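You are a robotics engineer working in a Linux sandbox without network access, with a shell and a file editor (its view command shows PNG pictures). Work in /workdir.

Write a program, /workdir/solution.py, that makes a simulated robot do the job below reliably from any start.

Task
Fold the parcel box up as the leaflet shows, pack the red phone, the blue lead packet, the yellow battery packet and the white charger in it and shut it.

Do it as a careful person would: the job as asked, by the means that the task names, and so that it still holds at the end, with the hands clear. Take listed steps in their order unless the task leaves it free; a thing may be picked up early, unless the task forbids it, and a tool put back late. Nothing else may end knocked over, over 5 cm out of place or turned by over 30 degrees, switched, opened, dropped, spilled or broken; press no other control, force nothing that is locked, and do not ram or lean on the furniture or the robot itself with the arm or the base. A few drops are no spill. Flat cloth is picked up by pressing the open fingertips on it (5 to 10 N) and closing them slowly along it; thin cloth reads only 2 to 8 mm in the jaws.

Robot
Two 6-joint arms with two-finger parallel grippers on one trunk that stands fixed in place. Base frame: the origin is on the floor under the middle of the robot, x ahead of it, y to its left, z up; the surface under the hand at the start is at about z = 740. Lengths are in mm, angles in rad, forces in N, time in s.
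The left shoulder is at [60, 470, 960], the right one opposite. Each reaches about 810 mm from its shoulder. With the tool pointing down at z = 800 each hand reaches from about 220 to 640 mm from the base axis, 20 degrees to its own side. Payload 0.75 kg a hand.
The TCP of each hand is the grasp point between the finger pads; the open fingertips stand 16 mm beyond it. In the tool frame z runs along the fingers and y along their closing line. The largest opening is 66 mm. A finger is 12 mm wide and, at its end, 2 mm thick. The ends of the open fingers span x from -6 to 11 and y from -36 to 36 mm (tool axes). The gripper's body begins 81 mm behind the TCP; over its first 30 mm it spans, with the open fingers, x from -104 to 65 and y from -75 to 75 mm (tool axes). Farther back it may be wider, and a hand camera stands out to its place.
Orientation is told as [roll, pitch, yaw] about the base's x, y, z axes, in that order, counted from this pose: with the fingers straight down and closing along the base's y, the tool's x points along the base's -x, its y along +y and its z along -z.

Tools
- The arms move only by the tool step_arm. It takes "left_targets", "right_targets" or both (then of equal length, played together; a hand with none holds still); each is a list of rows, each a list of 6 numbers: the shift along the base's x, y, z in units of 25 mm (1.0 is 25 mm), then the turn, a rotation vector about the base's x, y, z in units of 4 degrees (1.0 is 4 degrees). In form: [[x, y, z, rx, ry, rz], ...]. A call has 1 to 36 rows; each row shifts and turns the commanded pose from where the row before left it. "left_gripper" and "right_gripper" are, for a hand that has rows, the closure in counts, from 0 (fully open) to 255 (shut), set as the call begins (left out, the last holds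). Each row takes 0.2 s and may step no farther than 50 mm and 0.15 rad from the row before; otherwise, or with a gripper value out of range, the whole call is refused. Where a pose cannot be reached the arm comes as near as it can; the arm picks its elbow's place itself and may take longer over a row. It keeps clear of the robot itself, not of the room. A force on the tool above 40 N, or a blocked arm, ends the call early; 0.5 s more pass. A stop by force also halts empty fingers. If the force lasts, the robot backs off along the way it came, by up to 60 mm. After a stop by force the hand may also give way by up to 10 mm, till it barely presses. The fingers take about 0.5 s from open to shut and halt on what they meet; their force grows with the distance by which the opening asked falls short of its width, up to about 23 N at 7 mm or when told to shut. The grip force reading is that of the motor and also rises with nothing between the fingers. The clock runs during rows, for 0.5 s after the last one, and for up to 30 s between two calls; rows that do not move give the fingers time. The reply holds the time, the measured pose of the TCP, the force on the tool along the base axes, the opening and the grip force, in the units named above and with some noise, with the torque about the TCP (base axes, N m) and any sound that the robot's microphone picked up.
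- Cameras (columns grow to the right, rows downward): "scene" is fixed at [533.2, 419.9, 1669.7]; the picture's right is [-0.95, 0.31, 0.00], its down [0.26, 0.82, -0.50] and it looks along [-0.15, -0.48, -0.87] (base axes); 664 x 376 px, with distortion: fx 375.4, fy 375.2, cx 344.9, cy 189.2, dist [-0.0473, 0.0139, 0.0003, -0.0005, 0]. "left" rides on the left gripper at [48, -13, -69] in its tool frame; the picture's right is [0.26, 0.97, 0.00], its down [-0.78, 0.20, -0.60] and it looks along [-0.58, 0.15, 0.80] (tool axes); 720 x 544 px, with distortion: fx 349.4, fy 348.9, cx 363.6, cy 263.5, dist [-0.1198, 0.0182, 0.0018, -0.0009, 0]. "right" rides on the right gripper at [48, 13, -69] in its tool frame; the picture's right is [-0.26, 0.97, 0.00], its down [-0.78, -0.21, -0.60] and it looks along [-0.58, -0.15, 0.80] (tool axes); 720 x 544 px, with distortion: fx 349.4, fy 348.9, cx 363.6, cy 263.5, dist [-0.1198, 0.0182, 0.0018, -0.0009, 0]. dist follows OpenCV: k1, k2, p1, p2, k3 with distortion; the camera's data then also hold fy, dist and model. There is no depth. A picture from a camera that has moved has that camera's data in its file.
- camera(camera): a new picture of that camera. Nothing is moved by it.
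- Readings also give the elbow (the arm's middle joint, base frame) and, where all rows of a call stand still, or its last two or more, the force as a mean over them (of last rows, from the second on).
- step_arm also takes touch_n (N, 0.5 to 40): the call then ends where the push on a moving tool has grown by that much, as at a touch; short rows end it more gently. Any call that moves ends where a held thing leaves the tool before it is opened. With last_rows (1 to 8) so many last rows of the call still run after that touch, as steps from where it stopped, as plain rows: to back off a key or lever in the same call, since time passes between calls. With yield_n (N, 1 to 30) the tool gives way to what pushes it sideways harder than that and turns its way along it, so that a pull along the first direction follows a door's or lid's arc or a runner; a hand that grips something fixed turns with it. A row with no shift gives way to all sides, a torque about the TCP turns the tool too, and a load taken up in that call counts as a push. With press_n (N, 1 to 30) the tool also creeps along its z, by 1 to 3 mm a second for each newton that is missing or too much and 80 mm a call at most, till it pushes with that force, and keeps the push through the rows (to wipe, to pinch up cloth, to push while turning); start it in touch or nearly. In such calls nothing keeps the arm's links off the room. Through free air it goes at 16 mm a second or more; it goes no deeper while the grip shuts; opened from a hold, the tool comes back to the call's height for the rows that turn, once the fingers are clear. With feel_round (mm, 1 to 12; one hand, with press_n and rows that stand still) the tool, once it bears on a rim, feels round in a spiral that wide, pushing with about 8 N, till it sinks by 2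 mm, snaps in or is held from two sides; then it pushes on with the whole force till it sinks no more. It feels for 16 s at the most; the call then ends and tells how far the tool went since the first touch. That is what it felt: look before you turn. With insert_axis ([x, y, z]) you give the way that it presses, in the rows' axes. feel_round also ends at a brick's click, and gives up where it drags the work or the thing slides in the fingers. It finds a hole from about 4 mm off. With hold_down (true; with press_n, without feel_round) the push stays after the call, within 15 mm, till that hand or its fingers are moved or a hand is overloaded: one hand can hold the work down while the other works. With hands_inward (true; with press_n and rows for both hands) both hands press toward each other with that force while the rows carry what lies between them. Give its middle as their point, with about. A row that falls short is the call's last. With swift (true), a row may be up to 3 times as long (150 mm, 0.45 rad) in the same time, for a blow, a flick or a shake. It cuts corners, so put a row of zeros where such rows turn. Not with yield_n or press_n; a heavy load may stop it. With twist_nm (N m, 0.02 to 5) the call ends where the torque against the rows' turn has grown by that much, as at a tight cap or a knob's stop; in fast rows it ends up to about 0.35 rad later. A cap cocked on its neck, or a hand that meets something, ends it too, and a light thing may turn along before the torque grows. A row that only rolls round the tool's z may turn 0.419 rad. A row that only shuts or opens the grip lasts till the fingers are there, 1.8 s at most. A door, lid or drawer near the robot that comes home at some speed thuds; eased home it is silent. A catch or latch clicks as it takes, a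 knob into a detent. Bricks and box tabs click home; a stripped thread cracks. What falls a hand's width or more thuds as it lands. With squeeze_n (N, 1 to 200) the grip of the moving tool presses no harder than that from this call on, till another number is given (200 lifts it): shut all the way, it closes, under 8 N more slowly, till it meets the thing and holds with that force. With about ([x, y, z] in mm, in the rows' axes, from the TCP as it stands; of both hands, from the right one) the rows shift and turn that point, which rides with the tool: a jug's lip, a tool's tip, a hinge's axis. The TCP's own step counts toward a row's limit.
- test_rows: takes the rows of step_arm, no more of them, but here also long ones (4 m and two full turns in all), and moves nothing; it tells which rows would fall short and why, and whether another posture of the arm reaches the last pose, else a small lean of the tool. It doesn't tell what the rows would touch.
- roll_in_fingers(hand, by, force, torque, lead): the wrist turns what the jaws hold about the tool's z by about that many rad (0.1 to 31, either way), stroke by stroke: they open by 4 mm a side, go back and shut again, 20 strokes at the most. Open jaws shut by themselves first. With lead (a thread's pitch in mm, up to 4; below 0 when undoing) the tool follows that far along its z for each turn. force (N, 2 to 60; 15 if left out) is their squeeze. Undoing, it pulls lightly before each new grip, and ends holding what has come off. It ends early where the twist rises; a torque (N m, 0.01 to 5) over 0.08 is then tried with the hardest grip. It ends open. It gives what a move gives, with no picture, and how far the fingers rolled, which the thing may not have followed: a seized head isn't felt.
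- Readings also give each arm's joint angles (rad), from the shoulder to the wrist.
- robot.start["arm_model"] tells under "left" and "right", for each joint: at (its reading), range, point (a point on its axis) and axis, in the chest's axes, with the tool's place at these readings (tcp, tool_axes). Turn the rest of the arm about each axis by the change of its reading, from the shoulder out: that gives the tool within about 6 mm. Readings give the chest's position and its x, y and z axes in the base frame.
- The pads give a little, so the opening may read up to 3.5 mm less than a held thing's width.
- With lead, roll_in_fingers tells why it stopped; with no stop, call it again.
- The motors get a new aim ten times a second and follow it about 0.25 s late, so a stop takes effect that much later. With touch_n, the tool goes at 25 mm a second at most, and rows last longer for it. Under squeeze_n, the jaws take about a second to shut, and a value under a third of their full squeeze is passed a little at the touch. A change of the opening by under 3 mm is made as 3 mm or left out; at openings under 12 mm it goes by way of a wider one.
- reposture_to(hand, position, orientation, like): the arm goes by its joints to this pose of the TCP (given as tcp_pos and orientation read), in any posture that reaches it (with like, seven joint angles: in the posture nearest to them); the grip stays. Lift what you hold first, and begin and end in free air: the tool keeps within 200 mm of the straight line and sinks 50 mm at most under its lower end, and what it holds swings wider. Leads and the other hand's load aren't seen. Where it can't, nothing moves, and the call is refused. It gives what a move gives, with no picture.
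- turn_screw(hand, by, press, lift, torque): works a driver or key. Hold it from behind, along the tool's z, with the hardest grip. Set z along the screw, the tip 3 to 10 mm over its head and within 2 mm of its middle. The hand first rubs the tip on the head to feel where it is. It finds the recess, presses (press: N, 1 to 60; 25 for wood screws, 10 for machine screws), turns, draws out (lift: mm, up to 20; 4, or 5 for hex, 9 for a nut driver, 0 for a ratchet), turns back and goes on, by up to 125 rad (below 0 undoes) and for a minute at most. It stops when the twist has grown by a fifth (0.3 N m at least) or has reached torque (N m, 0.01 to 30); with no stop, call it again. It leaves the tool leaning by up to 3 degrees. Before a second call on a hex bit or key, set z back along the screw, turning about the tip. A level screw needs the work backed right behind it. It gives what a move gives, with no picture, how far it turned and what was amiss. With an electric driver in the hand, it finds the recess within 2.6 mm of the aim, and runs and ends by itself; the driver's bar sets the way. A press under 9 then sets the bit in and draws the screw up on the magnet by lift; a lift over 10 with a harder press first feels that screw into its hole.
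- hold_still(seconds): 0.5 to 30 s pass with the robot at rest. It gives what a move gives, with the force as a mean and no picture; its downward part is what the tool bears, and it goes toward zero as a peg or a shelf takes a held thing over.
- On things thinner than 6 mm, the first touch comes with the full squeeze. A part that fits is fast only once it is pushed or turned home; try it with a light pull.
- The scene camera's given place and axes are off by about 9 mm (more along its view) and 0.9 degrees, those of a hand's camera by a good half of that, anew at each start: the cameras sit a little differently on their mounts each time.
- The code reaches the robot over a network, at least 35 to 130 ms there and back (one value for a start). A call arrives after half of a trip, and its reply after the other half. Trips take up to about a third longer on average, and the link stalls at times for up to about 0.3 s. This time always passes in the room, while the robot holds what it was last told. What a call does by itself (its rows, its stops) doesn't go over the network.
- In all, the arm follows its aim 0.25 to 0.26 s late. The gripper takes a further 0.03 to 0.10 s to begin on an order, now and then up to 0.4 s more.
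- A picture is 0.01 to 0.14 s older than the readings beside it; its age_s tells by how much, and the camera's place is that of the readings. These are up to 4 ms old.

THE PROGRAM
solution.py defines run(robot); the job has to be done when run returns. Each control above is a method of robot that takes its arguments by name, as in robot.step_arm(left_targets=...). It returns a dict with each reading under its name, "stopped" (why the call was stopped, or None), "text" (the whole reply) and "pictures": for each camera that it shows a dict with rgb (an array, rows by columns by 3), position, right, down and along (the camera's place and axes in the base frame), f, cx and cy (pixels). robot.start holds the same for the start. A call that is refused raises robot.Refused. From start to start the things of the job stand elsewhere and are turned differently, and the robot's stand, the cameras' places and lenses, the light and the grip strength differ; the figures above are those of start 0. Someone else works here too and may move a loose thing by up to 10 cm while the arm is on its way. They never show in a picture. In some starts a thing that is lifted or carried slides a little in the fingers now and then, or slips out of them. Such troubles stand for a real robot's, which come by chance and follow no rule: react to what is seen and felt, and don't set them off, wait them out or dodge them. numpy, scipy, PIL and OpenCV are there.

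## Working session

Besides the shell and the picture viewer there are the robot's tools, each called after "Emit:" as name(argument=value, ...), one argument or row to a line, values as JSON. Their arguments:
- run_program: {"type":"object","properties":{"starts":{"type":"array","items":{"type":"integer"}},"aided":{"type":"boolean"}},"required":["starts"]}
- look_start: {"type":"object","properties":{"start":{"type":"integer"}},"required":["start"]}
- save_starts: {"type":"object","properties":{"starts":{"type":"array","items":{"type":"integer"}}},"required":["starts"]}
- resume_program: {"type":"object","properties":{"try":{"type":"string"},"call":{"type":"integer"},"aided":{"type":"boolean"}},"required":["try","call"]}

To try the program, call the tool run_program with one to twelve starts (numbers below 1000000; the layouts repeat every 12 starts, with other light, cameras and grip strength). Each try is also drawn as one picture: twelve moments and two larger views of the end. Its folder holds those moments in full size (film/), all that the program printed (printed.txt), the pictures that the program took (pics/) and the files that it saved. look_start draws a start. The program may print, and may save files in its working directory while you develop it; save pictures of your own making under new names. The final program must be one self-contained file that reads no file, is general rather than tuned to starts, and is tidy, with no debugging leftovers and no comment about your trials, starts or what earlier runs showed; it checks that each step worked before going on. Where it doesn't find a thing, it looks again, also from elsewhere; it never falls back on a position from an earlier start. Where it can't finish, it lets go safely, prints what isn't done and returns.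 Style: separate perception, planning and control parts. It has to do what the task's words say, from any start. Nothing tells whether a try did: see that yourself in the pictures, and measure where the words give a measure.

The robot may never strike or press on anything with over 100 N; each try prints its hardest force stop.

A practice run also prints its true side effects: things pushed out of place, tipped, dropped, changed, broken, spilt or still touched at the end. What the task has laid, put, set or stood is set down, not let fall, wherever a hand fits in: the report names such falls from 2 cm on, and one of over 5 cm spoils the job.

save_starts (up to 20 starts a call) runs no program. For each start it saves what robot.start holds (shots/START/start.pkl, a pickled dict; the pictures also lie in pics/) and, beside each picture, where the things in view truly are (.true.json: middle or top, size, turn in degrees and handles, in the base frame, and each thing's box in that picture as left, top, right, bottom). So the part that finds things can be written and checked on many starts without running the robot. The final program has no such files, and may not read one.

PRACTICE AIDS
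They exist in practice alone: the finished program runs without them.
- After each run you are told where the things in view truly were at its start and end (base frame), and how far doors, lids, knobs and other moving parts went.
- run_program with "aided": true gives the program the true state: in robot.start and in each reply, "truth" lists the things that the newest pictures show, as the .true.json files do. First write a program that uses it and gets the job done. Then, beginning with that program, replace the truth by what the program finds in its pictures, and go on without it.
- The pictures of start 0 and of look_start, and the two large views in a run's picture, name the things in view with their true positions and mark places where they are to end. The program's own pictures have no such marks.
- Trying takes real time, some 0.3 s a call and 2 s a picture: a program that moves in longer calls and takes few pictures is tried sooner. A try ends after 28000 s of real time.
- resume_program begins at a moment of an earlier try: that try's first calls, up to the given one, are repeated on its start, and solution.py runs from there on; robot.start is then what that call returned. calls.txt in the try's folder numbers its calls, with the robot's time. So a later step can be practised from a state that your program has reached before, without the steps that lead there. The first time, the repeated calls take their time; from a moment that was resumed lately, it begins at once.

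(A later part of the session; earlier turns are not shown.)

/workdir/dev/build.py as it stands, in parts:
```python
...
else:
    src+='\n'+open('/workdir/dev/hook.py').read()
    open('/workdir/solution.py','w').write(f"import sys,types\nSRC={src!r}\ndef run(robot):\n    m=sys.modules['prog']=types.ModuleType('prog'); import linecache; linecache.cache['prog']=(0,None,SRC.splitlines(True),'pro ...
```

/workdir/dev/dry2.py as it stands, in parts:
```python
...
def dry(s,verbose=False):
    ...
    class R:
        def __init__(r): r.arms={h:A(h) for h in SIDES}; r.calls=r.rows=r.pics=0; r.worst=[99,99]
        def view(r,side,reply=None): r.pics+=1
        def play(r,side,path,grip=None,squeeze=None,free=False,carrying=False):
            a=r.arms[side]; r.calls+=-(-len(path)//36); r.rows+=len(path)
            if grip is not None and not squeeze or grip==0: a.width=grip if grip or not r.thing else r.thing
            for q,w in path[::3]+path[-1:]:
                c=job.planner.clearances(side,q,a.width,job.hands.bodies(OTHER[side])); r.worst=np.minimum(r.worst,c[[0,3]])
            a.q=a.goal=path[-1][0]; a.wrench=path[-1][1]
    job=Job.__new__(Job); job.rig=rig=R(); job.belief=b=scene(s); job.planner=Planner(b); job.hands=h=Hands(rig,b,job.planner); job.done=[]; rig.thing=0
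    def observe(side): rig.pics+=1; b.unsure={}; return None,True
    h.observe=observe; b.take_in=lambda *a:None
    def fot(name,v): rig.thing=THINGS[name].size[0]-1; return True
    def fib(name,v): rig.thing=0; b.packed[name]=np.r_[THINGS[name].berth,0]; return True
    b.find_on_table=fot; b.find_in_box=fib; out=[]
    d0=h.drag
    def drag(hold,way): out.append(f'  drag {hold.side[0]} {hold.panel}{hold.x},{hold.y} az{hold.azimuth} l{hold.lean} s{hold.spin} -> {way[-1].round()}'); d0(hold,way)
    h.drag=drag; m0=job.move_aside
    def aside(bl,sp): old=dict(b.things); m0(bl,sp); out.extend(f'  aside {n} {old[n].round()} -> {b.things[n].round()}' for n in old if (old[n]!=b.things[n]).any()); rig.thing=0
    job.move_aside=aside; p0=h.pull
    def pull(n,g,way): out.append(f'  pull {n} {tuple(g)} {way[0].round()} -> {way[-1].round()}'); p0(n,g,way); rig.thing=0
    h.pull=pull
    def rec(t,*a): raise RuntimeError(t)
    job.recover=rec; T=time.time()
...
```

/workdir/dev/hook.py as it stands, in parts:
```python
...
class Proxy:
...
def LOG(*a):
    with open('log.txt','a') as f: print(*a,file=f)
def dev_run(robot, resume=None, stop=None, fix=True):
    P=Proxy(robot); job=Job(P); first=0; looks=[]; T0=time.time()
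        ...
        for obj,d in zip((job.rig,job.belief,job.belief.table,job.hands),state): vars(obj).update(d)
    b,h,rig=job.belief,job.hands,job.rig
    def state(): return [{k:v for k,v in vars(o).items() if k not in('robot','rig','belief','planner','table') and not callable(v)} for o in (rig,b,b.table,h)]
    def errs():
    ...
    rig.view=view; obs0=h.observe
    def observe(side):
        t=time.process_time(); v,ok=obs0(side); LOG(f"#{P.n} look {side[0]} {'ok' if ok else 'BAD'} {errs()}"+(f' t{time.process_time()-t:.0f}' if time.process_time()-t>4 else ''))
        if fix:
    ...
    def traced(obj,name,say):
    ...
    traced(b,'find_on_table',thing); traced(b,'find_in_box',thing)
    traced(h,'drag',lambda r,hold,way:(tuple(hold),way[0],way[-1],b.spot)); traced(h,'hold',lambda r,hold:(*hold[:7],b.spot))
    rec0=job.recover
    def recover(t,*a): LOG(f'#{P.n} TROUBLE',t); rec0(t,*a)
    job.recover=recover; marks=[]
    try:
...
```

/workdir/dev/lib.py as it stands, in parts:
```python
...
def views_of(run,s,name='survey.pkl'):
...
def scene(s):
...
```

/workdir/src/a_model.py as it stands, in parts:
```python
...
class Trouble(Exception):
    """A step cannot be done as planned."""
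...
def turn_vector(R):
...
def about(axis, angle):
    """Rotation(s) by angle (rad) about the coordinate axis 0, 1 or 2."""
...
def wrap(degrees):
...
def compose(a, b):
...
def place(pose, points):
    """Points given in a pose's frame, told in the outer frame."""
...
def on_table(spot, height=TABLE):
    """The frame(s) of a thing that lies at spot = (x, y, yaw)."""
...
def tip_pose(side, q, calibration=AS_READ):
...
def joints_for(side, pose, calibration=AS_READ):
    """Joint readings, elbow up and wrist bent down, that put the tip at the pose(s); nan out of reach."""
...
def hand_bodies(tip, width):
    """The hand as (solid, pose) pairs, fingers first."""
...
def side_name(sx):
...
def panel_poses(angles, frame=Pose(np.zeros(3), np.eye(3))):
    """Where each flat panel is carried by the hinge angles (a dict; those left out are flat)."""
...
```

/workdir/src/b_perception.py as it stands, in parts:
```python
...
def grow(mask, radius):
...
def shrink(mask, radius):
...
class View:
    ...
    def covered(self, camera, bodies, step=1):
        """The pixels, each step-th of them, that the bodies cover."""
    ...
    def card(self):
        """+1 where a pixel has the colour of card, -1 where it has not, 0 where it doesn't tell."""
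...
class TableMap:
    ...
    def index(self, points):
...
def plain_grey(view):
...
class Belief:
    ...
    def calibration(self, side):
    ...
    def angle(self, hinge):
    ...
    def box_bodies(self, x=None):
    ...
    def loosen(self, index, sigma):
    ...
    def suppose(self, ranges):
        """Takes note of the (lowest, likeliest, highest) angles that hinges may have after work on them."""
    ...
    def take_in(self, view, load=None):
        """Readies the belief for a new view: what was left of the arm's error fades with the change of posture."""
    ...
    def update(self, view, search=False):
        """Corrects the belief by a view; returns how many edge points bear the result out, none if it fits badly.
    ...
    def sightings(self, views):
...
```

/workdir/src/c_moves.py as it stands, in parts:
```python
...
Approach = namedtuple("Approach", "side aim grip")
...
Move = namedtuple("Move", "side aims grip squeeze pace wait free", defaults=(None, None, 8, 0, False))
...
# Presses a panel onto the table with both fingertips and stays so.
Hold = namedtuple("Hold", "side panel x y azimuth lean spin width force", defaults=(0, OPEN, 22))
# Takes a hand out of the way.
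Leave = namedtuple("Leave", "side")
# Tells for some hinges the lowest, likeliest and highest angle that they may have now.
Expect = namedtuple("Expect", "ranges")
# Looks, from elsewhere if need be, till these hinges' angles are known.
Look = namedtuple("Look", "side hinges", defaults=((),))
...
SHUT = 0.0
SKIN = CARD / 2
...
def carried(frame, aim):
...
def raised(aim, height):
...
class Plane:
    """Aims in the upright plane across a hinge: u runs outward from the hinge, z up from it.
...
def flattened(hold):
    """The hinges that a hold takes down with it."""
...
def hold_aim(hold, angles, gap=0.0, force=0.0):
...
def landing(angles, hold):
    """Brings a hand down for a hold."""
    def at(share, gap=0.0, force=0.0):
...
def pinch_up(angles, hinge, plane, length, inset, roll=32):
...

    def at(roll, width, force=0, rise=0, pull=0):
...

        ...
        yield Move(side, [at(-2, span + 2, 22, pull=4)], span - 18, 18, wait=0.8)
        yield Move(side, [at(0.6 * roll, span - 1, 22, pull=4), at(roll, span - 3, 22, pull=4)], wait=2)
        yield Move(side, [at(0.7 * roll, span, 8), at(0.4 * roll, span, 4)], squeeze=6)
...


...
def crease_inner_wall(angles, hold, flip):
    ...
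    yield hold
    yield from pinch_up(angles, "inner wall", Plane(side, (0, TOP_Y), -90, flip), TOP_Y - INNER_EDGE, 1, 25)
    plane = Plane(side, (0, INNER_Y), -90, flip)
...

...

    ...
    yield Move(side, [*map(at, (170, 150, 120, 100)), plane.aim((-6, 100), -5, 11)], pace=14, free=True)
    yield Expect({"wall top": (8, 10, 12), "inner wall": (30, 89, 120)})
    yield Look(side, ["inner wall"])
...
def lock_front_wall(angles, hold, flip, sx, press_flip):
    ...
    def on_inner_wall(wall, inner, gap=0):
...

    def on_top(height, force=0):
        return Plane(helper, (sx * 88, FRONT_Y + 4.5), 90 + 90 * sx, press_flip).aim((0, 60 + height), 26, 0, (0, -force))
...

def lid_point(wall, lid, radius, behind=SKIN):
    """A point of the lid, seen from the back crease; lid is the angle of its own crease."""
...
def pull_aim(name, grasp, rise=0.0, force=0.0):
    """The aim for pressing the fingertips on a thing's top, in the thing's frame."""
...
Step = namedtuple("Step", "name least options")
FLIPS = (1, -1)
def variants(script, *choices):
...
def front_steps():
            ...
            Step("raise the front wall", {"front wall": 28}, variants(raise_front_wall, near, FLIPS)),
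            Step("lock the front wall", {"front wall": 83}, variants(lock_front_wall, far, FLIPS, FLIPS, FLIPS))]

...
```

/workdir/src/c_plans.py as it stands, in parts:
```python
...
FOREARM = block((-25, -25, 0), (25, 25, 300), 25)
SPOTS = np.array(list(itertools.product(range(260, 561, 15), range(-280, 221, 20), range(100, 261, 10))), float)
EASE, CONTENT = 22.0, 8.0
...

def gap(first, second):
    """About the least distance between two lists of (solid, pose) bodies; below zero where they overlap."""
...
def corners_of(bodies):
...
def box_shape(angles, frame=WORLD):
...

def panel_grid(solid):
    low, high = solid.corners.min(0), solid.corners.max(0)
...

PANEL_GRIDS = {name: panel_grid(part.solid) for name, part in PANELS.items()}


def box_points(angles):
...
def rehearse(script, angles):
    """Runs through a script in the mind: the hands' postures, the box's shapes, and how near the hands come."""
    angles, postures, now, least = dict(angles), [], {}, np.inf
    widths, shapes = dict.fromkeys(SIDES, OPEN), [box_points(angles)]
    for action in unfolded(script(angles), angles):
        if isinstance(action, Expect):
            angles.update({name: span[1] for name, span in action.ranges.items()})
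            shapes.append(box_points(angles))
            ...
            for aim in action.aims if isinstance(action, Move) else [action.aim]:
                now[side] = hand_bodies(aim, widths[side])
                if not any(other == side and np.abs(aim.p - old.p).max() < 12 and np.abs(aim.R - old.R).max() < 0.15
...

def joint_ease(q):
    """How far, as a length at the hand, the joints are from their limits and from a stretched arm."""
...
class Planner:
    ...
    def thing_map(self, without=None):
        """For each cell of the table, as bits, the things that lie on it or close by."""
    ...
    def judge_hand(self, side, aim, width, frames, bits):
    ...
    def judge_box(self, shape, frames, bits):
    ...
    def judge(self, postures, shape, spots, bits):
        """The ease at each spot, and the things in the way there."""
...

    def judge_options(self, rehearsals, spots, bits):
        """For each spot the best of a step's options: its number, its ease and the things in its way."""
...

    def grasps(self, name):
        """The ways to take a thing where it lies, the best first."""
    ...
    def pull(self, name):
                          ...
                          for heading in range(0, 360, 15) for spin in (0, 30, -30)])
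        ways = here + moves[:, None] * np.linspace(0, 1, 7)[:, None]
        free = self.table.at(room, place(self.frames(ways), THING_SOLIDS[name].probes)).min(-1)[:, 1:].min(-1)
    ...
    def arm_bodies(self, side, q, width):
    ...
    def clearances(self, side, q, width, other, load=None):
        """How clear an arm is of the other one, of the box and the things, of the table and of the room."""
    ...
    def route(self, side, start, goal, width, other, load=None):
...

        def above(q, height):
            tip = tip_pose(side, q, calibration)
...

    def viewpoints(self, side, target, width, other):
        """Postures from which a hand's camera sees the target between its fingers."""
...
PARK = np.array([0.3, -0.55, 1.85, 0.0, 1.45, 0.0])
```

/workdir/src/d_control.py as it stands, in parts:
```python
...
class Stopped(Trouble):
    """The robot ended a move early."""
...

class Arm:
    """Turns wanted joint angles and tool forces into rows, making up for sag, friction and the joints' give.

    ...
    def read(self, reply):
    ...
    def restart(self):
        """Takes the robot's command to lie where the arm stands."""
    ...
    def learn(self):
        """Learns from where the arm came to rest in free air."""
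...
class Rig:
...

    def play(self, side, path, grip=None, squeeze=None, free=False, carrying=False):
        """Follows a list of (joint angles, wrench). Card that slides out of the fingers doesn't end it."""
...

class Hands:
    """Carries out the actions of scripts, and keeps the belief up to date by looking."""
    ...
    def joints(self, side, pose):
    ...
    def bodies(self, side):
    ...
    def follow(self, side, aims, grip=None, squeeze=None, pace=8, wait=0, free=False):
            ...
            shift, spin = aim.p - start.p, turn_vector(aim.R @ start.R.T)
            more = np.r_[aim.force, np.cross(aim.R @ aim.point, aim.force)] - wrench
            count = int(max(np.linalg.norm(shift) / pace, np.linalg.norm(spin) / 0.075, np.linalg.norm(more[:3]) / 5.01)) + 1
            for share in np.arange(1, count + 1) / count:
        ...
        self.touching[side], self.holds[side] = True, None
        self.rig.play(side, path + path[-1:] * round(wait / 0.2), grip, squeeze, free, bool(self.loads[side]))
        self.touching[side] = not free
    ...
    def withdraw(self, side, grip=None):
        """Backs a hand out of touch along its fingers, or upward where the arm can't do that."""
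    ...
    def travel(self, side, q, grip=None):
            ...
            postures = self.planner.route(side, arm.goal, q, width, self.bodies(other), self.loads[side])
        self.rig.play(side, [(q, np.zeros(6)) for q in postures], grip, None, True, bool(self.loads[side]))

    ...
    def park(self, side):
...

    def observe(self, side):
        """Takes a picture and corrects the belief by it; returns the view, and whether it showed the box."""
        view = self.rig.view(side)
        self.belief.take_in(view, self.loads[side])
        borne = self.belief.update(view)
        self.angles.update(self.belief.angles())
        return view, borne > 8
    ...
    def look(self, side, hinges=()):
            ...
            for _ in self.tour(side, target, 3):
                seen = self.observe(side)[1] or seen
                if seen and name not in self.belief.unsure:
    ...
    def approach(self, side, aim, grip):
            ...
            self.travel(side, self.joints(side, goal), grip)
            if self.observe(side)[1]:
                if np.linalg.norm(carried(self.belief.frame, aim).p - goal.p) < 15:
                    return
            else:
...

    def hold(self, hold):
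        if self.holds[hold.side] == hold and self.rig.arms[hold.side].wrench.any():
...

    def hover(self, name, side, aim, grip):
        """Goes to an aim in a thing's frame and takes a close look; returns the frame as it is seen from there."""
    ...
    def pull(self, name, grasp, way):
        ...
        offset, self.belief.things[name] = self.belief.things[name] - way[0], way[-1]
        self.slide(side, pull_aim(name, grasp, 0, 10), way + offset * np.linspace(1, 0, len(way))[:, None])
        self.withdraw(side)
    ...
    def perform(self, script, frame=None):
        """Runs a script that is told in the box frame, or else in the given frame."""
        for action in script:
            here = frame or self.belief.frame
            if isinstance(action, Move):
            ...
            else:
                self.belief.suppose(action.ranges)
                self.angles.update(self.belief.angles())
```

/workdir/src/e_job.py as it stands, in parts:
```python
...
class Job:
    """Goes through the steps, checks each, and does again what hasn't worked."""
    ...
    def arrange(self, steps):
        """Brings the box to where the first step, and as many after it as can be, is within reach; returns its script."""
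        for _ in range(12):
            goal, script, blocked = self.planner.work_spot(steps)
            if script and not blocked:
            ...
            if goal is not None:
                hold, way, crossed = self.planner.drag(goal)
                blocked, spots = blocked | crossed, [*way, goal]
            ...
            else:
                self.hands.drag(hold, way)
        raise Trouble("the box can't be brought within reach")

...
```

```bash
cd /workdir && python - <<'E'
p='/workdir/src/c_plans.py'; s=open(p).read()
def rep(a,b,n=1):
    global s
    assert s.count(a)>=1,a
    s=s.replace(a,b)
def between(a,b,new):
    global s
    i=s.index(a); j=s.index(b,i); s=s[:i]+new+s[j:]
between('SPOTS = np.array','def gap(','''PLACES = np.array(list(itertools.product(range(260, 561, 12), range(-280, 221, 15))), float)
EASE, CONTENT = 22.0, 8.0
DRAG_POINTS = (("base", 0, 0), ("base", 60, 0), ("base", -60, 0), ("lid", 0, 170), ("lid", 60, 250), ("lid", -60, 250),
               *((name, x, y) for name, y in (("inner wall", -170), ("front wall", -110), ("back wall", 115)) for x in (-60, 60)),
               *((side_name(sx), sx * 130, 0) for sx in (1, -1)))

# Postures are (side, aim, opening); passes are (side, aim, points of the other hand) where the hands work close together.
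Rehearsal = namedtuple("Rehearsal", "script postures passes shapes gap angles")


''')
rep('''    angles, postures, now, least = dict(angles), [], {}, np.inf
''','''    angles, postures, passes, now, least = dict(angles), [], [], {}, np.inf
''')
between('                now[side] = hand_bodies(aim, widths[side])','def joint_ease','''                now[side] = aim, hand_bodies(aim, widths[side])
                if not any(other == side and np.abs(aim.p - old.p).max() < 12 and np.abs(aim.R - old.R).max() < 0.15
                           and (old.force[2] < -5) == (aim.force[2] < -5) for other, old, _ in postures):
                    postures.append((side, aim, widths[side]))
                    apart = gap(*(bodies for _, bodies in now.values())) if len(now) == 2 else np.inf
                    least = min(least, apart)
                    if apart < 80:
                        passes += [(one, now[one][0], place(now[OTHER[one]][0], HAND_POINTS)) for one in SIDES]
    return Rehearsal(script, postures, passes, thinned(np.concatenate(shapes), 15), least, angles)


''')
rep('''def panel_grid(solid):''','''def thinned(points, spacing):
    return points[np.unique((points / spacing).round(), axis=0, return_index=True)[1]]


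def panel_grid(solid):''')
rep('''PANEL_GRIDS = {name: panel_grid(part.solid) for name, part in PANELS.items()}
''','''PANEL_GRIDS = {name: panel_grid(part.solid) for name, part in PANELS.items()}
HAND_POINTS = thinned(np.concatenate([solid.probes for solid in HAND_BODY]), 28)
''')
between('    def judge_options(','    def grasps(','''    def forearm_gap(self, side, aim, points, frames):
        """How far an arm's forearm passes from the points at each spot."""
        tips = compose(frames, aim)
        q = joints_for(side, tips, self.belief.calibration(side))
        wrist = tips.p - LINKS[4:, 2].sum() * tips.R[..., 2]
        arm = (SHOULDER[side] + about(2, HANDED[side] * q[:, 0]) @ about(1, q[:, 1]) @ LINKS[1] - wrist)[:, None]
        offsets = place(frames, points) - wrist[:, None]
        share = np.clip((offsets * arm).sum(-1, keepdims=True) / (arm ** 2).sum(-1, keepdims=True), 0, 1)
        return np.nan_to_num(np.linalg.norm(offsets - share * arm, axis=-1).min(-1) - 36, nan=-99)

    def judge_option(self, option, spots, bits):
        ease, met = self.judge(option.postures, option.shapes, spots, bits)
        ease = np.minimum(ease, option.gap + 4)
        for passing in option.passes:
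            live = ease > -8
            ease[live] = np.minimum(ease[live], self.forearm_gap(*passing, self.frames(spots[live])))
        return ease, met

    def judge_options(self, rehearsals, spots, bits):
        """For each spot the best of a step's options: its number, its ease and the things in its way."""
        ease, met = map(np.array, zip(*(self.judge_option(option, spots, bits) for option in rehearsals)))
        best = (ease - 6.0 * np.bitwise_count(met)).argmax(0)
        return best, ease[best, np.arange(len(spots))], met[best, np.arange(len(spots))]

    def rehearse_step(self, step, angles):
        rehearsals = sorted((rehearse(script, angles) for script in step.options), key=lambda option: -min(option.gap, 25))
        return [option for option in rehearsals if option.gap > min(6, rehearsals[0].gap - 3)]

    def best_spot(self, steps, rehearsals, yaws, bits):
        """The merit, the ease and the things in the way of the spot that suits the most steps, and that spot."""
        spots, here = np.array([(*xy, angle) for angle in yaws for xy in PLACES]), self.belief.spot
        least, blocked = np.full(len(spots), EASE), np.zeros(len(spots), np.uint8)
        for count, step in enumerate(steps):
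            if count:
                rehearsals = self.rehearse_step(step, rehearsals[0].angles)
            _, ease, more = self.judge_options(rehearsals, spots, bits)
            ease = np.minimum(ease, least)
            if count and ease.max() < min(CONTENT + 4, least.max() - 1):
                break
            keep = ease > min(CONTENT, ease.max() - 1)
            spots, least, blocked = spots[keep], ease[keep], (blocked | more)[keep]
        merit = least - 3.0 * np.bitwise_count(blocked) - 0.015 * np.hypot(*(spots - here)[:, :2].T)
        best = (merit - 0.1 * np.abs(spots[:, 2] - 180)).argmax()
        return merit[best], least[best], blocked[best], spots[best]

    def work_spot(self, steps, may_turn):
        """Where the box is to lie for the first step, and for as many after it as can be.

        Returns that spot or, where the box can stay, the script to use; and the things that are in the way.
        The box is kept with its lid toward the robot's right, and is turned no more than it has to be."""
        here, bits = self.belief.spot, self.thing_map()
        rehearsals = self.rehearse_step(steps[0], self.belief.angles())
        (option,), (present,), (met,) = self.judge_options(rehearsals, here[None], bits)
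        stay = None, rehearsals[option].script, met
        square = abs(wrap(here[2] - 180)) < 9 or self.belief.packed or not may_turn
        if present >= CONTENT and square and not met:
            return stay
        results = []
        for yaws in [[here[2] % 360]] * bool(square) + [(175, 180, 185), range(140, 221, 10)] * may_turn:
            results.append(self.best_spot(steps, rehearsals, yaws, bits))
            if results[-1][1] > (2 if self.belief.packed else 5):
                break
        merit, least, blocked, spot = max(results, key=lambda result: result[1])
        if present > 0 and (square or least < 5) and min(present, CONTENT + 4) - 3.0 * np.bitwise_count(met) > merit - 3:
            return stay
        if least < 0:
            raise Trouble(f"there is no place on the table at which the hands can {steps[0].name}")
        return spot, None, blocked

    def drag_holds(self, side, point, width, ways, bits):
        """The holds at a point that can drag the box: for each, along each way, its ease so far and the things met."""
        angles, frames = self.belief.angles(), self.frames(ways.reshape(-1, 3))
        holds = [Hold(side, *point, azimuth, lean, spin, width, 16) for azimuth in range(0, 360, 45)
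                 for lean, spin in ((0, 0), (15, 0), (15, 180), (30, 0), (30, 180))]
        lifted = {name: angles[name] for name in flattened(holds[0])}
        pressed = {**angles, **dict.fromkeys(lifted, 0.0)}
        if place(panel_poses(pressed)[point[0]], [(*point[1:], 0)])[0, 2] > 2 or sum(lifted.values()) > 85:
            return
        standing = [body for body in box_shape(pressed) if corners_of([body])[:, 2].max() > 12]
        standing += [(THING_SOLIDS[name], on_table(spot, CARD)) for name, spot in self.belief.packed.items()]
        room, touched = self.judge_box(box_points(pressed), frames, bits)
        room, touched = room - min(room[0] - 4, 0), touched & ~touched[0]
        for hold in holds:
            aim = hold_aim(hold, {}, 0, hold.force)
            ease, met = self.judge_hand(side, aim, width, frames, bits)
            if ease[0] > 1 and not (standing and min(gap(hand_bodies(raised(aim, rise), width), standing) for rise in (0, 40)) < 6):
                first = self.judge_hand(side, raised(hold_aim(hold, lifted, 8), 55), width, self.frames(ways[0, :1]), bits)[0]
                yield (hold, np.minimum.accumulate(np.minimum(np.minimum(ease, first), room).reshape(ways.shape[:2]), 1),
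                       (met | touched).reshape(ways.shape[:2]))

    def drag(self, goal):
        """How to drag the box toward the goal: the holds, the spots on the way, and the things in it.

        One hand can only shift the box; it takes two, well apart, to turn it."""
        start, bits, angles = self.belief.spot, self.thing_map(), self.belief.angles()
        change = np.r_[(goal - start)[:2], wrap(goal[2] - start[2])]
        share = np.linspace(0, 1, int(np.abs(change * [1, 1, 4]).max() / 12) + 3)[:, None]
        ways = start + change * (share + np.array([0, 1, -1])[:, None, None] * share * (1 - share) * [1, 1, -1])
        turning = abs(change[2]) > 1

        def rate(team):
            holds, ease, met = zip(*team)
            ease, met = np.min(ease, 0), np.bitwise_or.reduce(met)
            cost = sum(hold.lean / 15 + sum(angles[name] for name in flattened(hold)) / 5 for hold in holds)
            if len(holds) == 2:
                cost += max(260 - np.hypot(holds[0].x - holds[1].x, holds[0].y - holds[1].y), 0) ** 2 / 1000
            else:
                cost += np.hypot(holds[0].x, holds[0].y) / (25 if self.belief.packed else 100)
            results = [(-np.inf,)]
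            for k, count in enumerate((ease > 1).sum(1)):
                blocked = np.bitwise_or.reduce(met[k, :count])
                merit = 60 * count / len(share) + min(ease[k, count - 1], 15) - 8.0 * np.bitwise_count(blocked)
                if count > 2:
                    results.append((merit - bool(k) - cost, holds, ways[k, :count], blocked))
            return max(results, key=lambda result: result[0])

        def apart(holds, spot):
            aims = [carried(self.frames(spot), hold_aim(hold, {})) for hold in holds]
            return gap(*(self.arm_bodies(hold.side, joints_for(hold.side, aim), OPEN) for hold, aim in zip(holds, aims))) > 35

        left, right = ([one for point in DRAG_POINTS for one in sorted(
            self.drag_holds(side, point, 12 if turning else OPEN, ways, bits), key=lambda one: rate([one])[0])[-2:]] for side in SIDES)
        teams = itertools.product(left, right) if turning else zip(left + right)
        for merit, *plan in sorted(map(rate, teams), key=lambda result: -result[0]):
            if merit > -np.inf and (not turning or all(apart(plan[0], spot) for spot in plan[1][[0, -1]])):
                return plan
        if turning and np.hypot(*change[:2]) > 25:
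            return self.drag(np.r_[goal[:2], start[2]])
        raise Trouble("no hand can drag the box")

''')
between('        def above(q, height):','    def viewpoints','''        def aside(q, height, pulls=(0, 0.08, 0.16)):
            tip = tip_pose(side, q, calibration)
            home = np.r_[(SHOULDER[side] - tip.p)[:2], 0]
            moved = [joints_for(side, Pose(tip.p + height * UP + pull * home, tip.R), calibration) for pull in pulls]
            return next(([q] for q in moved if joint_ease(q) > -5), [])

        def clear(q):
            return self.clearances(side, q, width, other, load)

        ends = np.minimum(clear(start), clear(goal))
        wanted, needed = np.minimum(ends - 2, (28, 18, 25, 10)), np.minimum(ends - (3, 10, 10, 10), (12, 4, 8, -2))
        near = [(50,), (120,), (190,), (25, (0.25, 0.15))]
        ways = [[], *([*aside(start, *a), *aside(goal, *a)] for a in near),
                *([*aside(start, *a), PARK, *aside(goal, *b)] for a, b in itertools.product([*near, (20,)], repeat=2))]
        best = 0, None
        for way in ways:
            postures, least = [], np.full(4, np.inf)
            for a, b in itertools.pairwise([start, *way, goal]):
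                tips = tip_pose(side, a), tip_pose(side, b)
                count = int(max(np.abs(b - a).max() / 0.1, np.linalg.norm(tips[1].p - tips[0].p) / 26,
                                np.linalg.norm(turn_vector(tips[1].R @ tips[0].R.T)) / 0.095)) + 1
                postures += [a + (b - a) * (k + 1) / count for k in range(count)]
            for q in postures[:-1]:
                least = np.minimum(least, clear(q))
                if (least - needed).min() < best[0] and (least < wanted).any():
                    break
            if (least >= wanted).all():
                return postures
            best = max(best, ((least - needed).min(), postures), key=lambda result: result[0])
        if best[1] is None:
            raise Trouble(f"the {side} hand finds no free way")
        return best[1]

''')
open(p,'w').write(s)

p='/workdir/src/d_control.py'; s=open(p).read()
between('    def play(self, side, path','class Hands','''    def play(self, paths, grip=None, squeeze=None, free=False, carrying=False):
        """Follows lists of (joint angles, wrench), one for each arm that moves; the rest is told of the first.

        Card that slides out of the fingers doesn't end it."""
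        (side, path), *_ = paths.items()
        orders = {} if grip is None else {side + "_gripper": int(np.clip(255 * (1 - grip / OPEN), 0, 255))}
        if orders or squeeze:
            orders["squeeze_n"] = squeeze or 200
        other = self.arms[OTHER[side]]
        kept, done, losses = [(other.goal, other.wrench)] * len(path), 0, 0
        while done < len(path):
            stopped = self.step({name: points[done:done + 36] for name, points in paths.items()}, orders)
            row = re.search(r"row (\\d+)", stopped or "")
            if not stopped:
                done += 36
            elif carrying or "left the tool" not in stopped or not row or losses > 2:
                raise Stopped(stopped.split(";")[0])
            else:
                done, losses, paths = done + int(row.group(1)) - 1, losses + 1, {**paths, other.side: kept}
        arm = self.arms[side]
        if np.linalg.norm(tip_pose(side, arm.q).p - tip_pose(side, arm.goal).p) > 30:
            self.step({side: [(arm.q, np.zeros(6))] * 12}, {})
            raise Stopped(f"the {side} arm is held up")
        if free:
            arm.learn()

    def step(self, paths, orders):
        """Makes one call; returns why it was stopped, if it was."""
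        rows = {side + "_targets": [self.arms[side].row(*point) for point in path] for side, path in paths.items()}
        reply = self.robot.step_arm(**rows, **orders)
        self.clicks += reply["text"].count("click")
        for arm in self.arms.values():
            arm.read(reply)
            if "measured one" in (reply["stopped"] or ""):
                arm.restart()
        return reply["stopped"]


''')
rep("self.rig.play(side, path + path[-1:] * round(wait / 0.2), grip","self.rig.play({side: path + path[-1:] * round(wait / 0.2)}, grip")
rep("self.rig.play(side, [(q, np.zeros(6)) for q in postures], grip","self.rig.play({side: [(q, np.zeros(6)) for q in postures]}, grip")
rep('''            more = np.r_[aim.force, np.cross(aim.R @ aim.point, aim.force)] - wrench
''','''            more = wrench_of(aim) - wrench
''')
rep('''class Arm:
''','''def wrench_of(aim):
    return np.r_[aim.force, np.cross(aim.R @ aim.point, aim.force)]


class Arm:
''')
rep('''    def observe(self, side):
        """Takes a picture and corrects the belief by it; returns the view, and whether it showed the box."""
        view = self.rig.view(side)
        self.belief.take_in(view, self.loads[side])
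        borne = self.belief.update(view)
''','''    def observe(self, side, search=False):
        """Takes a picture and corrects the belief by it; returns the view, and whether it showed the box."""
        view = self.rig.view(side)
        self.belief.take_in(view, self.loads[side])
        borne = self.belief.update(view, search and not any(self.touching.values()))
''')
rep("seen = self.observe(side)[1] or seen","seen = self.observe(side, not seen)[1] or seen")
rep('''                    if self.observe(side)[1]:
                        break
                else:''','''                    if self.observe(side, True)[1]:
                        break
                else:''')
between('    def hold(self, hold):','    def hover(','''    def hold(self, *holds):
        if all(self.holds[hold.side] == hold and self.rig.arms[hold.side].wrench.any() for hold in holds):
            return
        for side in SIDES:
            self.withdraw(side)
        for hold in holds:
            if flattened(hold):
                self.look(hold.side, flattened(hold))
            lifted = {name: self.angles[name] for name in flattened(hold) if self.angles[name] > 4}
            self.perform(landing(self.angles, hold))
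            self.holds[hold.side], self.pressed_down[hold.side] = hold, lifted

    def slide(self, pressing, way):
        """Carries each hand's pressing aim along with the frame of what it presses on, through close-set spots."""
        paths = {}
        for side, aim in pressing.items():
            aims = [carried(on_table(spot, self.belief.x[HEIGHT]), aim) for spot in way]
            pulls = [(b.p - a.p) / max(np.linalg.norm(b.p - a.p), 4) * -0.35 * aim.force[2] for a, b in itertools.pairwise(aims)]
            aims = [aim._replace(force=aim.force + pull) for aim, pull in zip(aims[1:], pulls)] + aims[-1:] * 2
            paths[side], self.holds[side] = [(self.joints(side, aim), wrench_of(aim)) for aim in aims], None
        self.rig.play(paths)

    def drag(self, holds, way):
        """Slides the box along a list of spots, unless it turns out not to lie at the first."""
        for side in SIDES:
            if side != holds[0].side:
                self.park(side)
        self.hold(*holds)
        offset = self.belief.spot - way[0]
        if np.abs(offset).max() < 15:
            self.belief.x[SPOT] = way[-1]
            self.belief.loosen(SPOT, (6, 6, 3))
            self.slide({hold.side: hold_aim(hold, {}, 0, hold.force) for hold in holds},
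                       way + offset * np.linspace(1, 0, len(way))[:, None])
        for hold in holds:
            self.withdraw(hold.side)
        self.look(holds[0].side)

''')
rep("self.slide(side, pull_aim(name, grasp, 0, 10), way","self.slide({side: pull_aim(name, grasp, 0, 10)}, way")
rep('''        for action in script:
            here = frame''','''        clicks = self.rig.clicks
        for action in script:
            here = frame''')
rep("self.belief.suppose(action.ranges)","self.belief.suppose(action.clicked if action.clicked and self.rig.clicks > clicks else action.ranges)")
open(p,'w').write(s)

p='/workdir/src/c_plans.py'; s=open(p).read()
rep("angles.update({name: span[1] for name, span in action.ranges.items()})","angles.update({name: span[1] for name, span in (action.clicked or action.ranges).items()})")
rep("ways = here + moves[:, None] * np.linspace(0, 1, 7)[:, None]","ways = here + moves[:, None] * np.linspace(0, 1, 11)[:, None]")
open(p,'w').write(s)

p='/workdir/src/c_moves.py'; s=open(p).read()
rep('''defaults=(0, OPEN, 22))''','''defaults=(0, OPEN, 19))''')
rep('''# Tells for some hinges the lowest, likeliest and highest angle that they may have now.
Expect = namedtuple("Expect", "ranges")''','''# Tells for some hinges the lowest, likeliest and highest angle that they may have now, or have if the tabs have clicked.
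Expect = namedtuple("Expect", "ranges clicked", defaults=(None,))''')
rep("at(roll, span - 3, 22, pull=4)], wait=2)","at(roll, span - 3, 22, pull=4)], wait=4)")
rep("TOP_Y - INNER_EDGE, 1, 25)","TOP_Y - INNER_EDGE, 1, 29)")
rep('''    yield Expect({"wall top": (8, 10, 12), "inner wall": (30, 89, 120)})''','''    yield Expect({"wall top": (11, 11, 11), "inner wall": (30, 89, 120)})''')
between('    def on_top(height, force=0):','def lid_point','''    def on_top(height, force=0, behind=0):
        top = Plane(helper, (sx * 88, FRONT_Y + 4.5 + behind), 90 + 90 * sx, press_flip)
        return top.aim((0, 60 + height), 26, 0, (0, -force))

    wall, inner = angles["front wall"], angles["front wall"] + angles["wall top"] + angles["inner wall"]
    if wall < 80 or inner < 220:
        yield hold
        yield Approach(side, raised(on_inner_wall(wall, inner, 20), 45), OPEN)
        yield Move(side, [on_inner_wall(wall, inner, 20)], pace=15, free=True)
        turns = [(wall + 5, inner), (70, 110), (85, 140), (88, 165), (88, 185)]
        yield Move(side, [on_inner_wall(max(wall, pair[0]), max(inner, pair[1])) for pair in turns])
        for width, height, roll in ((55, 37, -18), (45, 37, -18), (41, 28, -18), (35, 24, -14), (27, 22, -8), (18, 20, -3)):
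            yield Move(side, [plane.aim((SKIN + max(width - 45, 0), height), roll, width / 2, (-5, -3))], width, wait=0.4)
    else:
        yield Approach(side, plane.aim((-3.3, 115), 0, 0), 50)
        yield Move(side, [plane.aim((-6, 22), 0, 0)], pace=10, free=True)
    yield Move(side, [plane.aim((SKIN, 20), 0, 5, (-2, 0))], SHUT, wait=1.4)
    pinch = plane.aim((-1, 22), 0, 4, (0, -8))
    yield Move(side, [pinch], wait=0.4)
    yield Expect({"front wall": (90, 90, 90), "wall top": (58, 58, 58), "inner wall": (121, 121, 121)})
    yield Approach(helper, on_top(30, behind=45), SHUT)
    yield Move(helper, [on_top(14), on_top(8)], free=True)
    yield Move(helper, [on_top(0), on_top(-1, 10), on_top(-2, 20)], pace=4, wait=0.4)
    for squeeze in (14, 8):
        yield Move(side, [pinch], SHUT, squeeze, wait=0.6)
    yield Move(helper, [on_top(-3, 25)], pace=4, wait=0.4)
    yield Move(side, [plane.aim((-3.3, 22), 0, 0)], 30, wait=0.4)
    yield Move(helper, [on_top(-3), on_top(16), on_top(30, behind=45)], pace=12, free=True)
    yield Leave(helper)
    yield Move(side, [plane.aim((-3.3, 115), 0, 0)], pace=15, free=True)
    yield Expect({"front wall": (30, 88, 94), "wall top": (10, 57, 57), "inner wall": (25, 120, 125)},
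                 {"front wall": (30, 90, 94), "wall top": (86, 86, 86), "inner wall": (93, 93, 93)})
    yield Look(side, ["front wall", "inner wall"])


''')
rep('''Step("lock the front wall", {"front wall": 83}, variants(lock_front_wall, far, FLIPS, FLIPS, FLIPS))''','''Step("lock the front wall", {"front wall": 83, "wall top": 65, "inner wall": 85},
                 variants(lock_front_wall, far, FLIPS, [1], FLIPS))''')
open(p,'w').write(s)

p='/workdir/src/e_job.py'; s=open(p).read()
rep('''        for _ in range(12):
            goal, script, blocked = self.planner.work_spot(steps)''','''        drags = 0
        for _ in range(12):
            goal, script, blocked = self.planner.work_spot(steps, drags < 4)''')
rep("hold, way, crossed = self.planner.drag(goal)","holds, way, crossed = self.planner.drag(goal)")
rep('''                self.hands.drag(hold, way)
''','''                self.hands.drag(holds, way)
                drags += 1
''')
open(p,'w').write(s)

p='/workdir/dev/dry2.py'; s=open(p).read()
between("        def play(r,side","    job=Job.__new__","""        clicks=0
        def play(r,paths,grip=None,squeeze=None,free=False,carrying=False):
          r.clicks+=1
          for side,path in paths.items():
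            a=r.arms[side]; r.calls+=-(-len(path)//36); r.rows+=len(path)
            if grip is not None and not squeeze or grip==0: a.width=grip if grip or not r.thing else r.thing
            for q,w in path[::3]+path[-1:]:
                c=job.planner.clearances(side,q,a.width,job.hands.bodies(OTHER[side])); r.worst=np.minimum(r.worst,c[[0,3]]+[99*(len(paths)>1),0])
            a.q=a.goal=path[-1][0]; a.wrench=path[-1][1]
""")
rep("def observe(side):","def observe(side,search=False):")
between("    def drag(hold,way)","    h.drag=drag","""    def drag(holds,way): out.append('  drag '+' + '.join(f'{hold.side[0]} {hold.panel}{hold.x},{hold.y} az{hold.azimuth} l{hold.lean} s{hold.spin}' for hold in holds)+f' -> {way[-1].round()}'); d0(holds,way)
""")
open(p,'w').write(s)
p='/workdir/dev/hook.py'; s=open(p).read()
rep("def observe(side):","def observe(side,search=False):"); rep("obs0(side);","obs0(side,search);")
rep("traced(h,'drag',lambda r,hold,way:(tuple(hold),way[0],way[-1],b.spot)); traced(h,'hold',lambda r,hold:(*hold[:7],b.spot))",
    "traced(h,'drag',lambda r,holds,way:f\"{[tuple(x[:7]) for x in holds]} {way[0]} {way[-1]} got {b.spot}\"); traced(h,'hold',lambda r,*holds:f'{[tuple(x[:7]) for x in holds]} {b.spot}')")
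rep("    def recover(t,*a): LOG(f'#{P.n} TROUBLE',t); rec0(t,*a)\n","""    troubles=[]
    def recover(t,*a):
        LOG(f'#{P.n} TROUBLE',t); troubles.append(t)
        if len(troubles)>most or P.n-n0>calls: raise RuntimeError('too much trouble')
        rec0(t,*a)
""")
rep("stop=None, fix=True):","stop=None, fix=False, most=4, calls=600):")
rep("    b,h,rig=job.belief,job.hands,job.rig\n","    b,h,rig=job.belief,job.hands,job.rig; n0=P.n\n    for k,g in b.unsure.items():\n        if len(g)==2: b.unsure[k]=Guess(*g,b.angle(k),0.)\n")
open(p,'w').write(s)
E
(timeout 550 python dev/dry2.py 7v 4 1 10 2 5 > w/o1.txt 2>&1 & timeout 550 python dev/dry2.py 0 3 6 8 9 11 > w/o2.txt 2>&1; wait); cat w/o1.txt w/o2.txt
```

```text
== 7 [380.  -5. 188.] calls 290 rows 3240 pics 78 t22
  drag r base0,0 az270 l0 s0 -> [ 428. -130.  188.]
fold up the right side t2 gap/room [10.3 23.9]
  drag r base0,0 az270 l0 s0 -> [ 392. -175.  188.]
fold up the left side t3 gap/room [10.3 22.9]
turn in the right back ear t0 gap/room [44.8 24. ]
turn in the left back ear t0 gap/room [44.8 77.4]
  drag r base0,0 az270 l0 s0 -> [428. -25. 188.]
turn in the right front ear t3 gap/room [36.8 21.7]
turn in the left front ear t0 gap/room [44.8 41. ]
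crease the inner wall t1 gap/room [15.2 66. ]
raise the front wall t0 gap/room [12.2 99. ]
lock the front wall t2 gap/room [21.9 17.8]
raise the back wall t1 gap/room [16.2 86. ]
  drag r back wall-60,115 az90 l0 s0 -> [404.   5. 188.]
pack the things t5 gap/room [99. 36.]
  drag r back wall60,115 az90 l0 s0 -> [380.  65. 188.]
fold in the right wing t2 gap/room [ 4.  13.5]
fold in the left wing t1 gap/room [ 4. 11.]
crease the tuck flap t0 gap/room [28.8 52.9]
shut the lid t2 gap/room [-4.5 62.2]
== 4 [417. -31. 153.] calls 295 rows 3348 pics 78 t27
  drag l inner wall60,-170 az225 l0 s0 + r lid0,170 az270 l0 s0 -> [ 416. -130.  185.]
  drag r base0,0 az270 l0 s0 -> [428. -25. 185.]
  drag r back wall-60,115 az90 l0 s0 -> [416.  20. 185.]
  drag r back wall60,115 az90 l0 s0 -> [392.  65. 185.]
fold in the right wing t4 gap/room [ 4.  14.6]
fold in the left wing t1 gap/room [ 4. 75.]
shut the lid t1 gap/room [-4.5 65.1]
== 1 [442. -50. 190.] calls 292 rows 3234 pics 78 t24
  drag l inner wall60,-170 az270 l0 s0 + r lid0,170 az270 l0 s0 -> [ 416. -130.  185.]
  drag r base0,0 az270 l0 s0 -> [428. -25. 185.]
  drag r back wall-60,115 az90 l0 s0 -> [416.  20. 185.]
  drag r back wall60,115 az90 l0 s0 -> [392.  65. 185.]
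fold in the right wing t2 gap/room [ 4.  14.6]
fold in the left wing t1 gap/room [ 4. 51.]
shut the lid t1 gap/room [-4.5 65.1]
== 10 [ 450. -157.  210.] calls 308 rows 3333 pics 82 t26
  drag l inner wall60,-170 az180 l0 s0 + r lid0,170 az270 l0 s0 -> [ 428. -130.  180.]
  aside red phone [377. 120.  84.] -> [380. 380.  90.]
  drag r base0,0 az270 l0 s0 -> [416. -25. 180.]
  drag r base-60,0 az180 l15 s180 -> [392.   5. 180.]
  drag r back wall60,115 az90 l0 s0 -> [416.  95. 180.]
fold in the right wing t2 gap/room [ 4. 18.]
fold in the left wing t1 gap/room [ 4. 46.]
  drag l back wall60,115 az90 l0 s0 -> [392.  80. 180.]
== 2 [356. -37. 162.] calls 342 rows 3743 pics 86 t35
  aside red phone [319. 237.  72.] -> [340. 500.  90.]
  aside yellow battery packet [575. 292.  94.] -> [600. 320.  60.]
  aside white charger [442. 218. 139.] -> [520. 420. 150.]
  drag l base60,0 az225 l0 s0 + r lid-60,250 az270 l0 s0 -> [428. 110. 185.]
  drag r back wall60,115 az90 l0 s0 -> [ 416. -145.  185.]
  drag r base0,0 az270 l0 s0 -> [428. -25. 185.]
  drag r back wall-60,115 az90 l0 s0 -> [416.  20. 185.]
  drag r back wall60,115 az90 l0 s0 -> [392.  65. 185.]
fold in the right wing t2 gap/room [ 4.  14.6]
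  drag r back wall60,115 az90 l0 s0 -> [380.  65. 185.]
fold in the left wing t2 gap/room [ 4. 16.]
shut the lid t1 gap/room [-4.5 60.7]
== 5 [ 349. -114.  190.] calls 333 rows 3649 pics 86 t34
  aside yellow battery packet [460. 106.  34.] -> [480. 180.  60.]
  drag l inner wall-60,-170 az180 l15 s0 + r back wall-60,115 az270 l0 s0 -> [ 428. -100.  180.]
  drag r base0,0 az270 l0 s0 -> [ 404. -115.  180.]
  aside red phone [319. 161.  78.] -> [520. 300.  60.]
  aside yellow battery packet [480. 180.  60.] -> [600. 380.  60.]
  drag r base0,0 az0 l0 s0 -> [416. -10. 180.]
  drag r base-60,0 az180 l15 s180 -> [392.   5. 180.]
  drag r back wall60,115 az90 l0 s0 -> [416.  80. 180.]
fold in the right wing t3 gap/room [ 4.  18.4]
fold in the left wing t1 gap/room [ 4. 21.]
  drag r back wall60,115 az90 l0 s0 -> [404.  65. 180.]
== 0 [ 300. -148.  115.] calls 343 rows 3979 pics 87 t45
  aside white charger [527.  48.  28.] -> [640. 280.  90.]
  drag l front wall60,-110 az225 l15 s0 + r left side-130,0 az225 l30 s0 -> [416. -25. 175.]
  drag r base0,0 az270 l0 s0 -> [368. -55. 175.]
  aside blue lead packet [549. 208.  30.] -> [560. 240.  30.]
  drag l base60,0 az180 l0 s0 -> [416.   5. 175.]
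  drag l base60,0 az0 l0 s0 -> [416. -25. 175.]
  drag r base0,0 az270 l0 s0 -> [380.   5. 175.]
  pull red phone ('left', 200, 35, 0) [638. 121. 116.] -> [548. 121.  86.]
  drag r back wall60,115 az90 l0 s0 -> [428.  80. 175.]
fold in the right wing t4 gap/room [4.  6.6]
  drag l back wall60,115 az90 l0 s0 -> [452.  95. 175.]
fold in the left wing t3 gap/room [ 4.  25.2]
  drag r back wall60,115 az90 l0 s0 -> [368.  20. 175.]
== 3 [ 404. -123.  206.] calls 319 rows 3441 pics 83 t31
  drag l front wall60,-110 az180 l0 s0 + r lid0,170 az270 l0 s0 -> [ 428. -130.  180.]
  aside red phone [285. 128.  68.] -> [320. 340. 120.]
  aside yellow battery packet [459. 171. 153.] -> [460. 400. 120.]
  drag r base0,0 az270 l0 s0 -> [416. -25. 180.]
  drag r base-60,0 az180 l15 s180 -> [392.   5. 180.]
  drag r back wall60,115 az90 l0 s0 -> [416.  95. 180.]
fold in the right wing t3 gap/room [ 4.  18.4]
fold in the left wing t1 gap/room [ 4.  31.4]
  drag l back wall60,115 az90 l0 s0 -> [392.  80. 180.]
== 6 [ 348. -172.  182.] calls 316 rows 3529 pics 82 t32
  drag r base0,0 az270 l0 s0 -> [ 428. -130.  182.]
  aside red phone [325. 131. 112.] -> [540. 280. 120.]
  aside yellow battery packet [516. 135.  78.] -> [620. 400.  60.]
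  drag r base0,0 az270 l0 s0 -> [416. -25. 182.]
  drag r base-60,0 az180 l15 s180 -> [392.   5. 182.]
  drag r back wall60,115 az90 l0 s0 -> [416.  80. 182.]
fold in the right wing t3 gap/room [ 4.  26.6]
fold in the left wing t1 gap/room [ 4. 26.]
  drag r back wall60,115 az90 l0 s0 -> [392.  65. 182.]
== 8 [ 385. -166.  166.] calls 345 rows 3858 pics 86 t41
  aside red phone [424.  98.  76.] -> [600. 360.  60.]
  aside blue lead packet [431. 278.  22.] -> [300. 420.   0.]
  pull yellow battery packet ('left', 160, 15, 0) [567. 117. 138.] -> [507. 117. 138.]
  aside yellow battery packet [567. 117. 138.] -> [440. 400.  90.]
  aside white charger [277. 234.  38.] -> [660. 220. 270.]
  drag l inner wall60,-170 az225 l0 s0 + r lid0,170 az270 l0 s0 -> [428. 125. 180.]
  drag l base60,0 az0 l0 s0 -> [416. -10. 180.]
  drag r base-60,0 az180 l15 s180 -> [392.   5. 180.]
  drag r back wall60,115 az90 l0 s0 -> [416.  80. 180.]
fold in the right wing t3 gap/room [ 4.  18.1]
fold in the left wing t1 gap/room [ 4. 16.]
  drag r back wall60,115 az90 l0 s0 -> [404.  65. 180.]
== 9 [439. -56. 178.] calls 305 rows 3431 pics 80 t26
  drag r base0,0 az270 l0 s0 -> [ 416. -130.  178.]
  aside red phone [356. 245.  60.] -> [340. 300.   0.]
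  drag r base0,0 az0 l0 s0 -> [416. -10. 178.]
  drag r back wall-60,115 az90 l0 s0 -> [404.  20. 178.]
  drag r back wall60,115 az90 l0 s0 -> [428.  95. 178.]
fold in the right wing t2 gap/room [ 4. 21.]
fold in the left wing t1 gap/room [ 4. 41.]
  drag r back wall60,115 az90 l0 s0 -> [404.  65. 178.]
== 11 [ 430. -115.  178.] calls 251 rows 2737 pics 66 t21
  drag r base0,0 az270 l0 s0 -> [ 404. -130.  178.]
  drag r base0,0 az270 l0 s0 -> [404. -40. 178.]
  drag r base-60,0 az180 l15 s0 -> [380. -10. 178.]
  drag r back wall60,115 az90 l0 s0 -> [428.  95. 178.]
fold in the right wing t2 gap/room [ 4.  20.2]
  drag l back wall60,115 az90 l0 s0 -> [356.  65. 178.]
FAIL fold in the left wing: the right hand can't reach the work
```

```bash
cd /workdir && ls runs/038_*/pics runs/04[0-3]_*/pics runs/038_*/ | head -50 | tr '\n' ' '; python - <<'E'
exec(open('/workdir/dev/lib.py').read())
# relative brightness of card, table, charger in the surveys
for s in (0,3,5,7,9,11):
    D,V=views_of('051',s); b=scene(s); out=[]
    for v,cam in b.sightings(V[2:]):
        box=shrink(v.covered(cam,b.box_bodies()),5)&~v.hidden
        ch=shrink(v.covered(cam,[(THING_TOPS['white charger'],on_table(b.things['white charger'],b.x[HEIGHT]))]),4)&~v.hidden
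        g=plain_grey(v)&(v.card()<0)
        if box.sum()>3000 and ch.sum()>200:
            nb=grow(box,25)&~grow(box,10)&g; nc=grow(ch,40)&~grow(ch,20)&g
            out.append(f"card-table {np.median(v.light[box&grow(nb,25)])-np.median(v.light[nb]):.2f} charger-table {np.median(v.light[ch])-np.median(v.light[nc]):.2f} warm card {np.median(v.warm[box]):.2f} ch {np.median(v.warm[ch]):.2f}")
    print(s,out[:2])
E
```

```text
runs/038_start7/: calls.txt film film.png pics pics.pkl printed.txt snap.pkl solution.py  runs/038_start7/pics: 287_left.json 287_left.png 288_left.json 288_left.png 342_left.json 342_left.png 351_left.json 351_left.png  runs/040_start7/pics: 358_left.json 358_left.png  runs/041_start7/pics: 358_left.json 358_left.png 392_right.json 392_right.png  runs/042_start7/pics: 364_right.json 364_right.png 367_right.json 367_right.png 370_right.json 370_right.png  runs/043_start7/pics: 358_right.json 358_right.png 394_right.json 394_right.png 0 ['card-table -0.05 charger-table 0.41 warm card 0.15 ch 0.01', 'card-table -0.03 charger-table 0.33 warm card 0.15 ch 0.02']
3 ['card-table -0.03 charger-table 0.44 warm card 0.15 ch -0.01', 'card-table -0.05 charger-table 0.45 warm card 0.15 ch 0.01']
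5 ['card-table -0.00 charger-table 0.28 warm card 0.15 ch -0.01', 'card-table -0.05 charger-table 0.43 warm card 0.15 ch -0.01']
7 ['card-table -0.03 charger-table 0.28 warm card 0.15 ch -0.03', 'card-table -0.02 charger-table 0.36 warm card 0.15 ch -0.02']
9 ['card-table -0.06 charger-table 0.41 warm card 0.16 ch 0.01', 'card-table -0.05 charger-table 0.43 warm card 0.16 ch 0.01']
11 ['card-table -0.03 charger-table 0.39 warm card 0.15 ch 0.01', 'card-table -0.01 charger-table 0.38 warm card 0.15 ch 0.02']
```

```bash
cd /workdir && python - <<'E'
import cv2,numpy as np
ims=[cv2.imread(f'runs/038_start7/pics/{n}_left.png')[::-1,::-1] for n in ('342','351')]
cv2.imwrite('w/a.png',cv2.resize(np.hstack(ims),None,fx=.75,fy=.75,interpolation=cv2.INTER_AREA))
E
```

```text
(no output)
```

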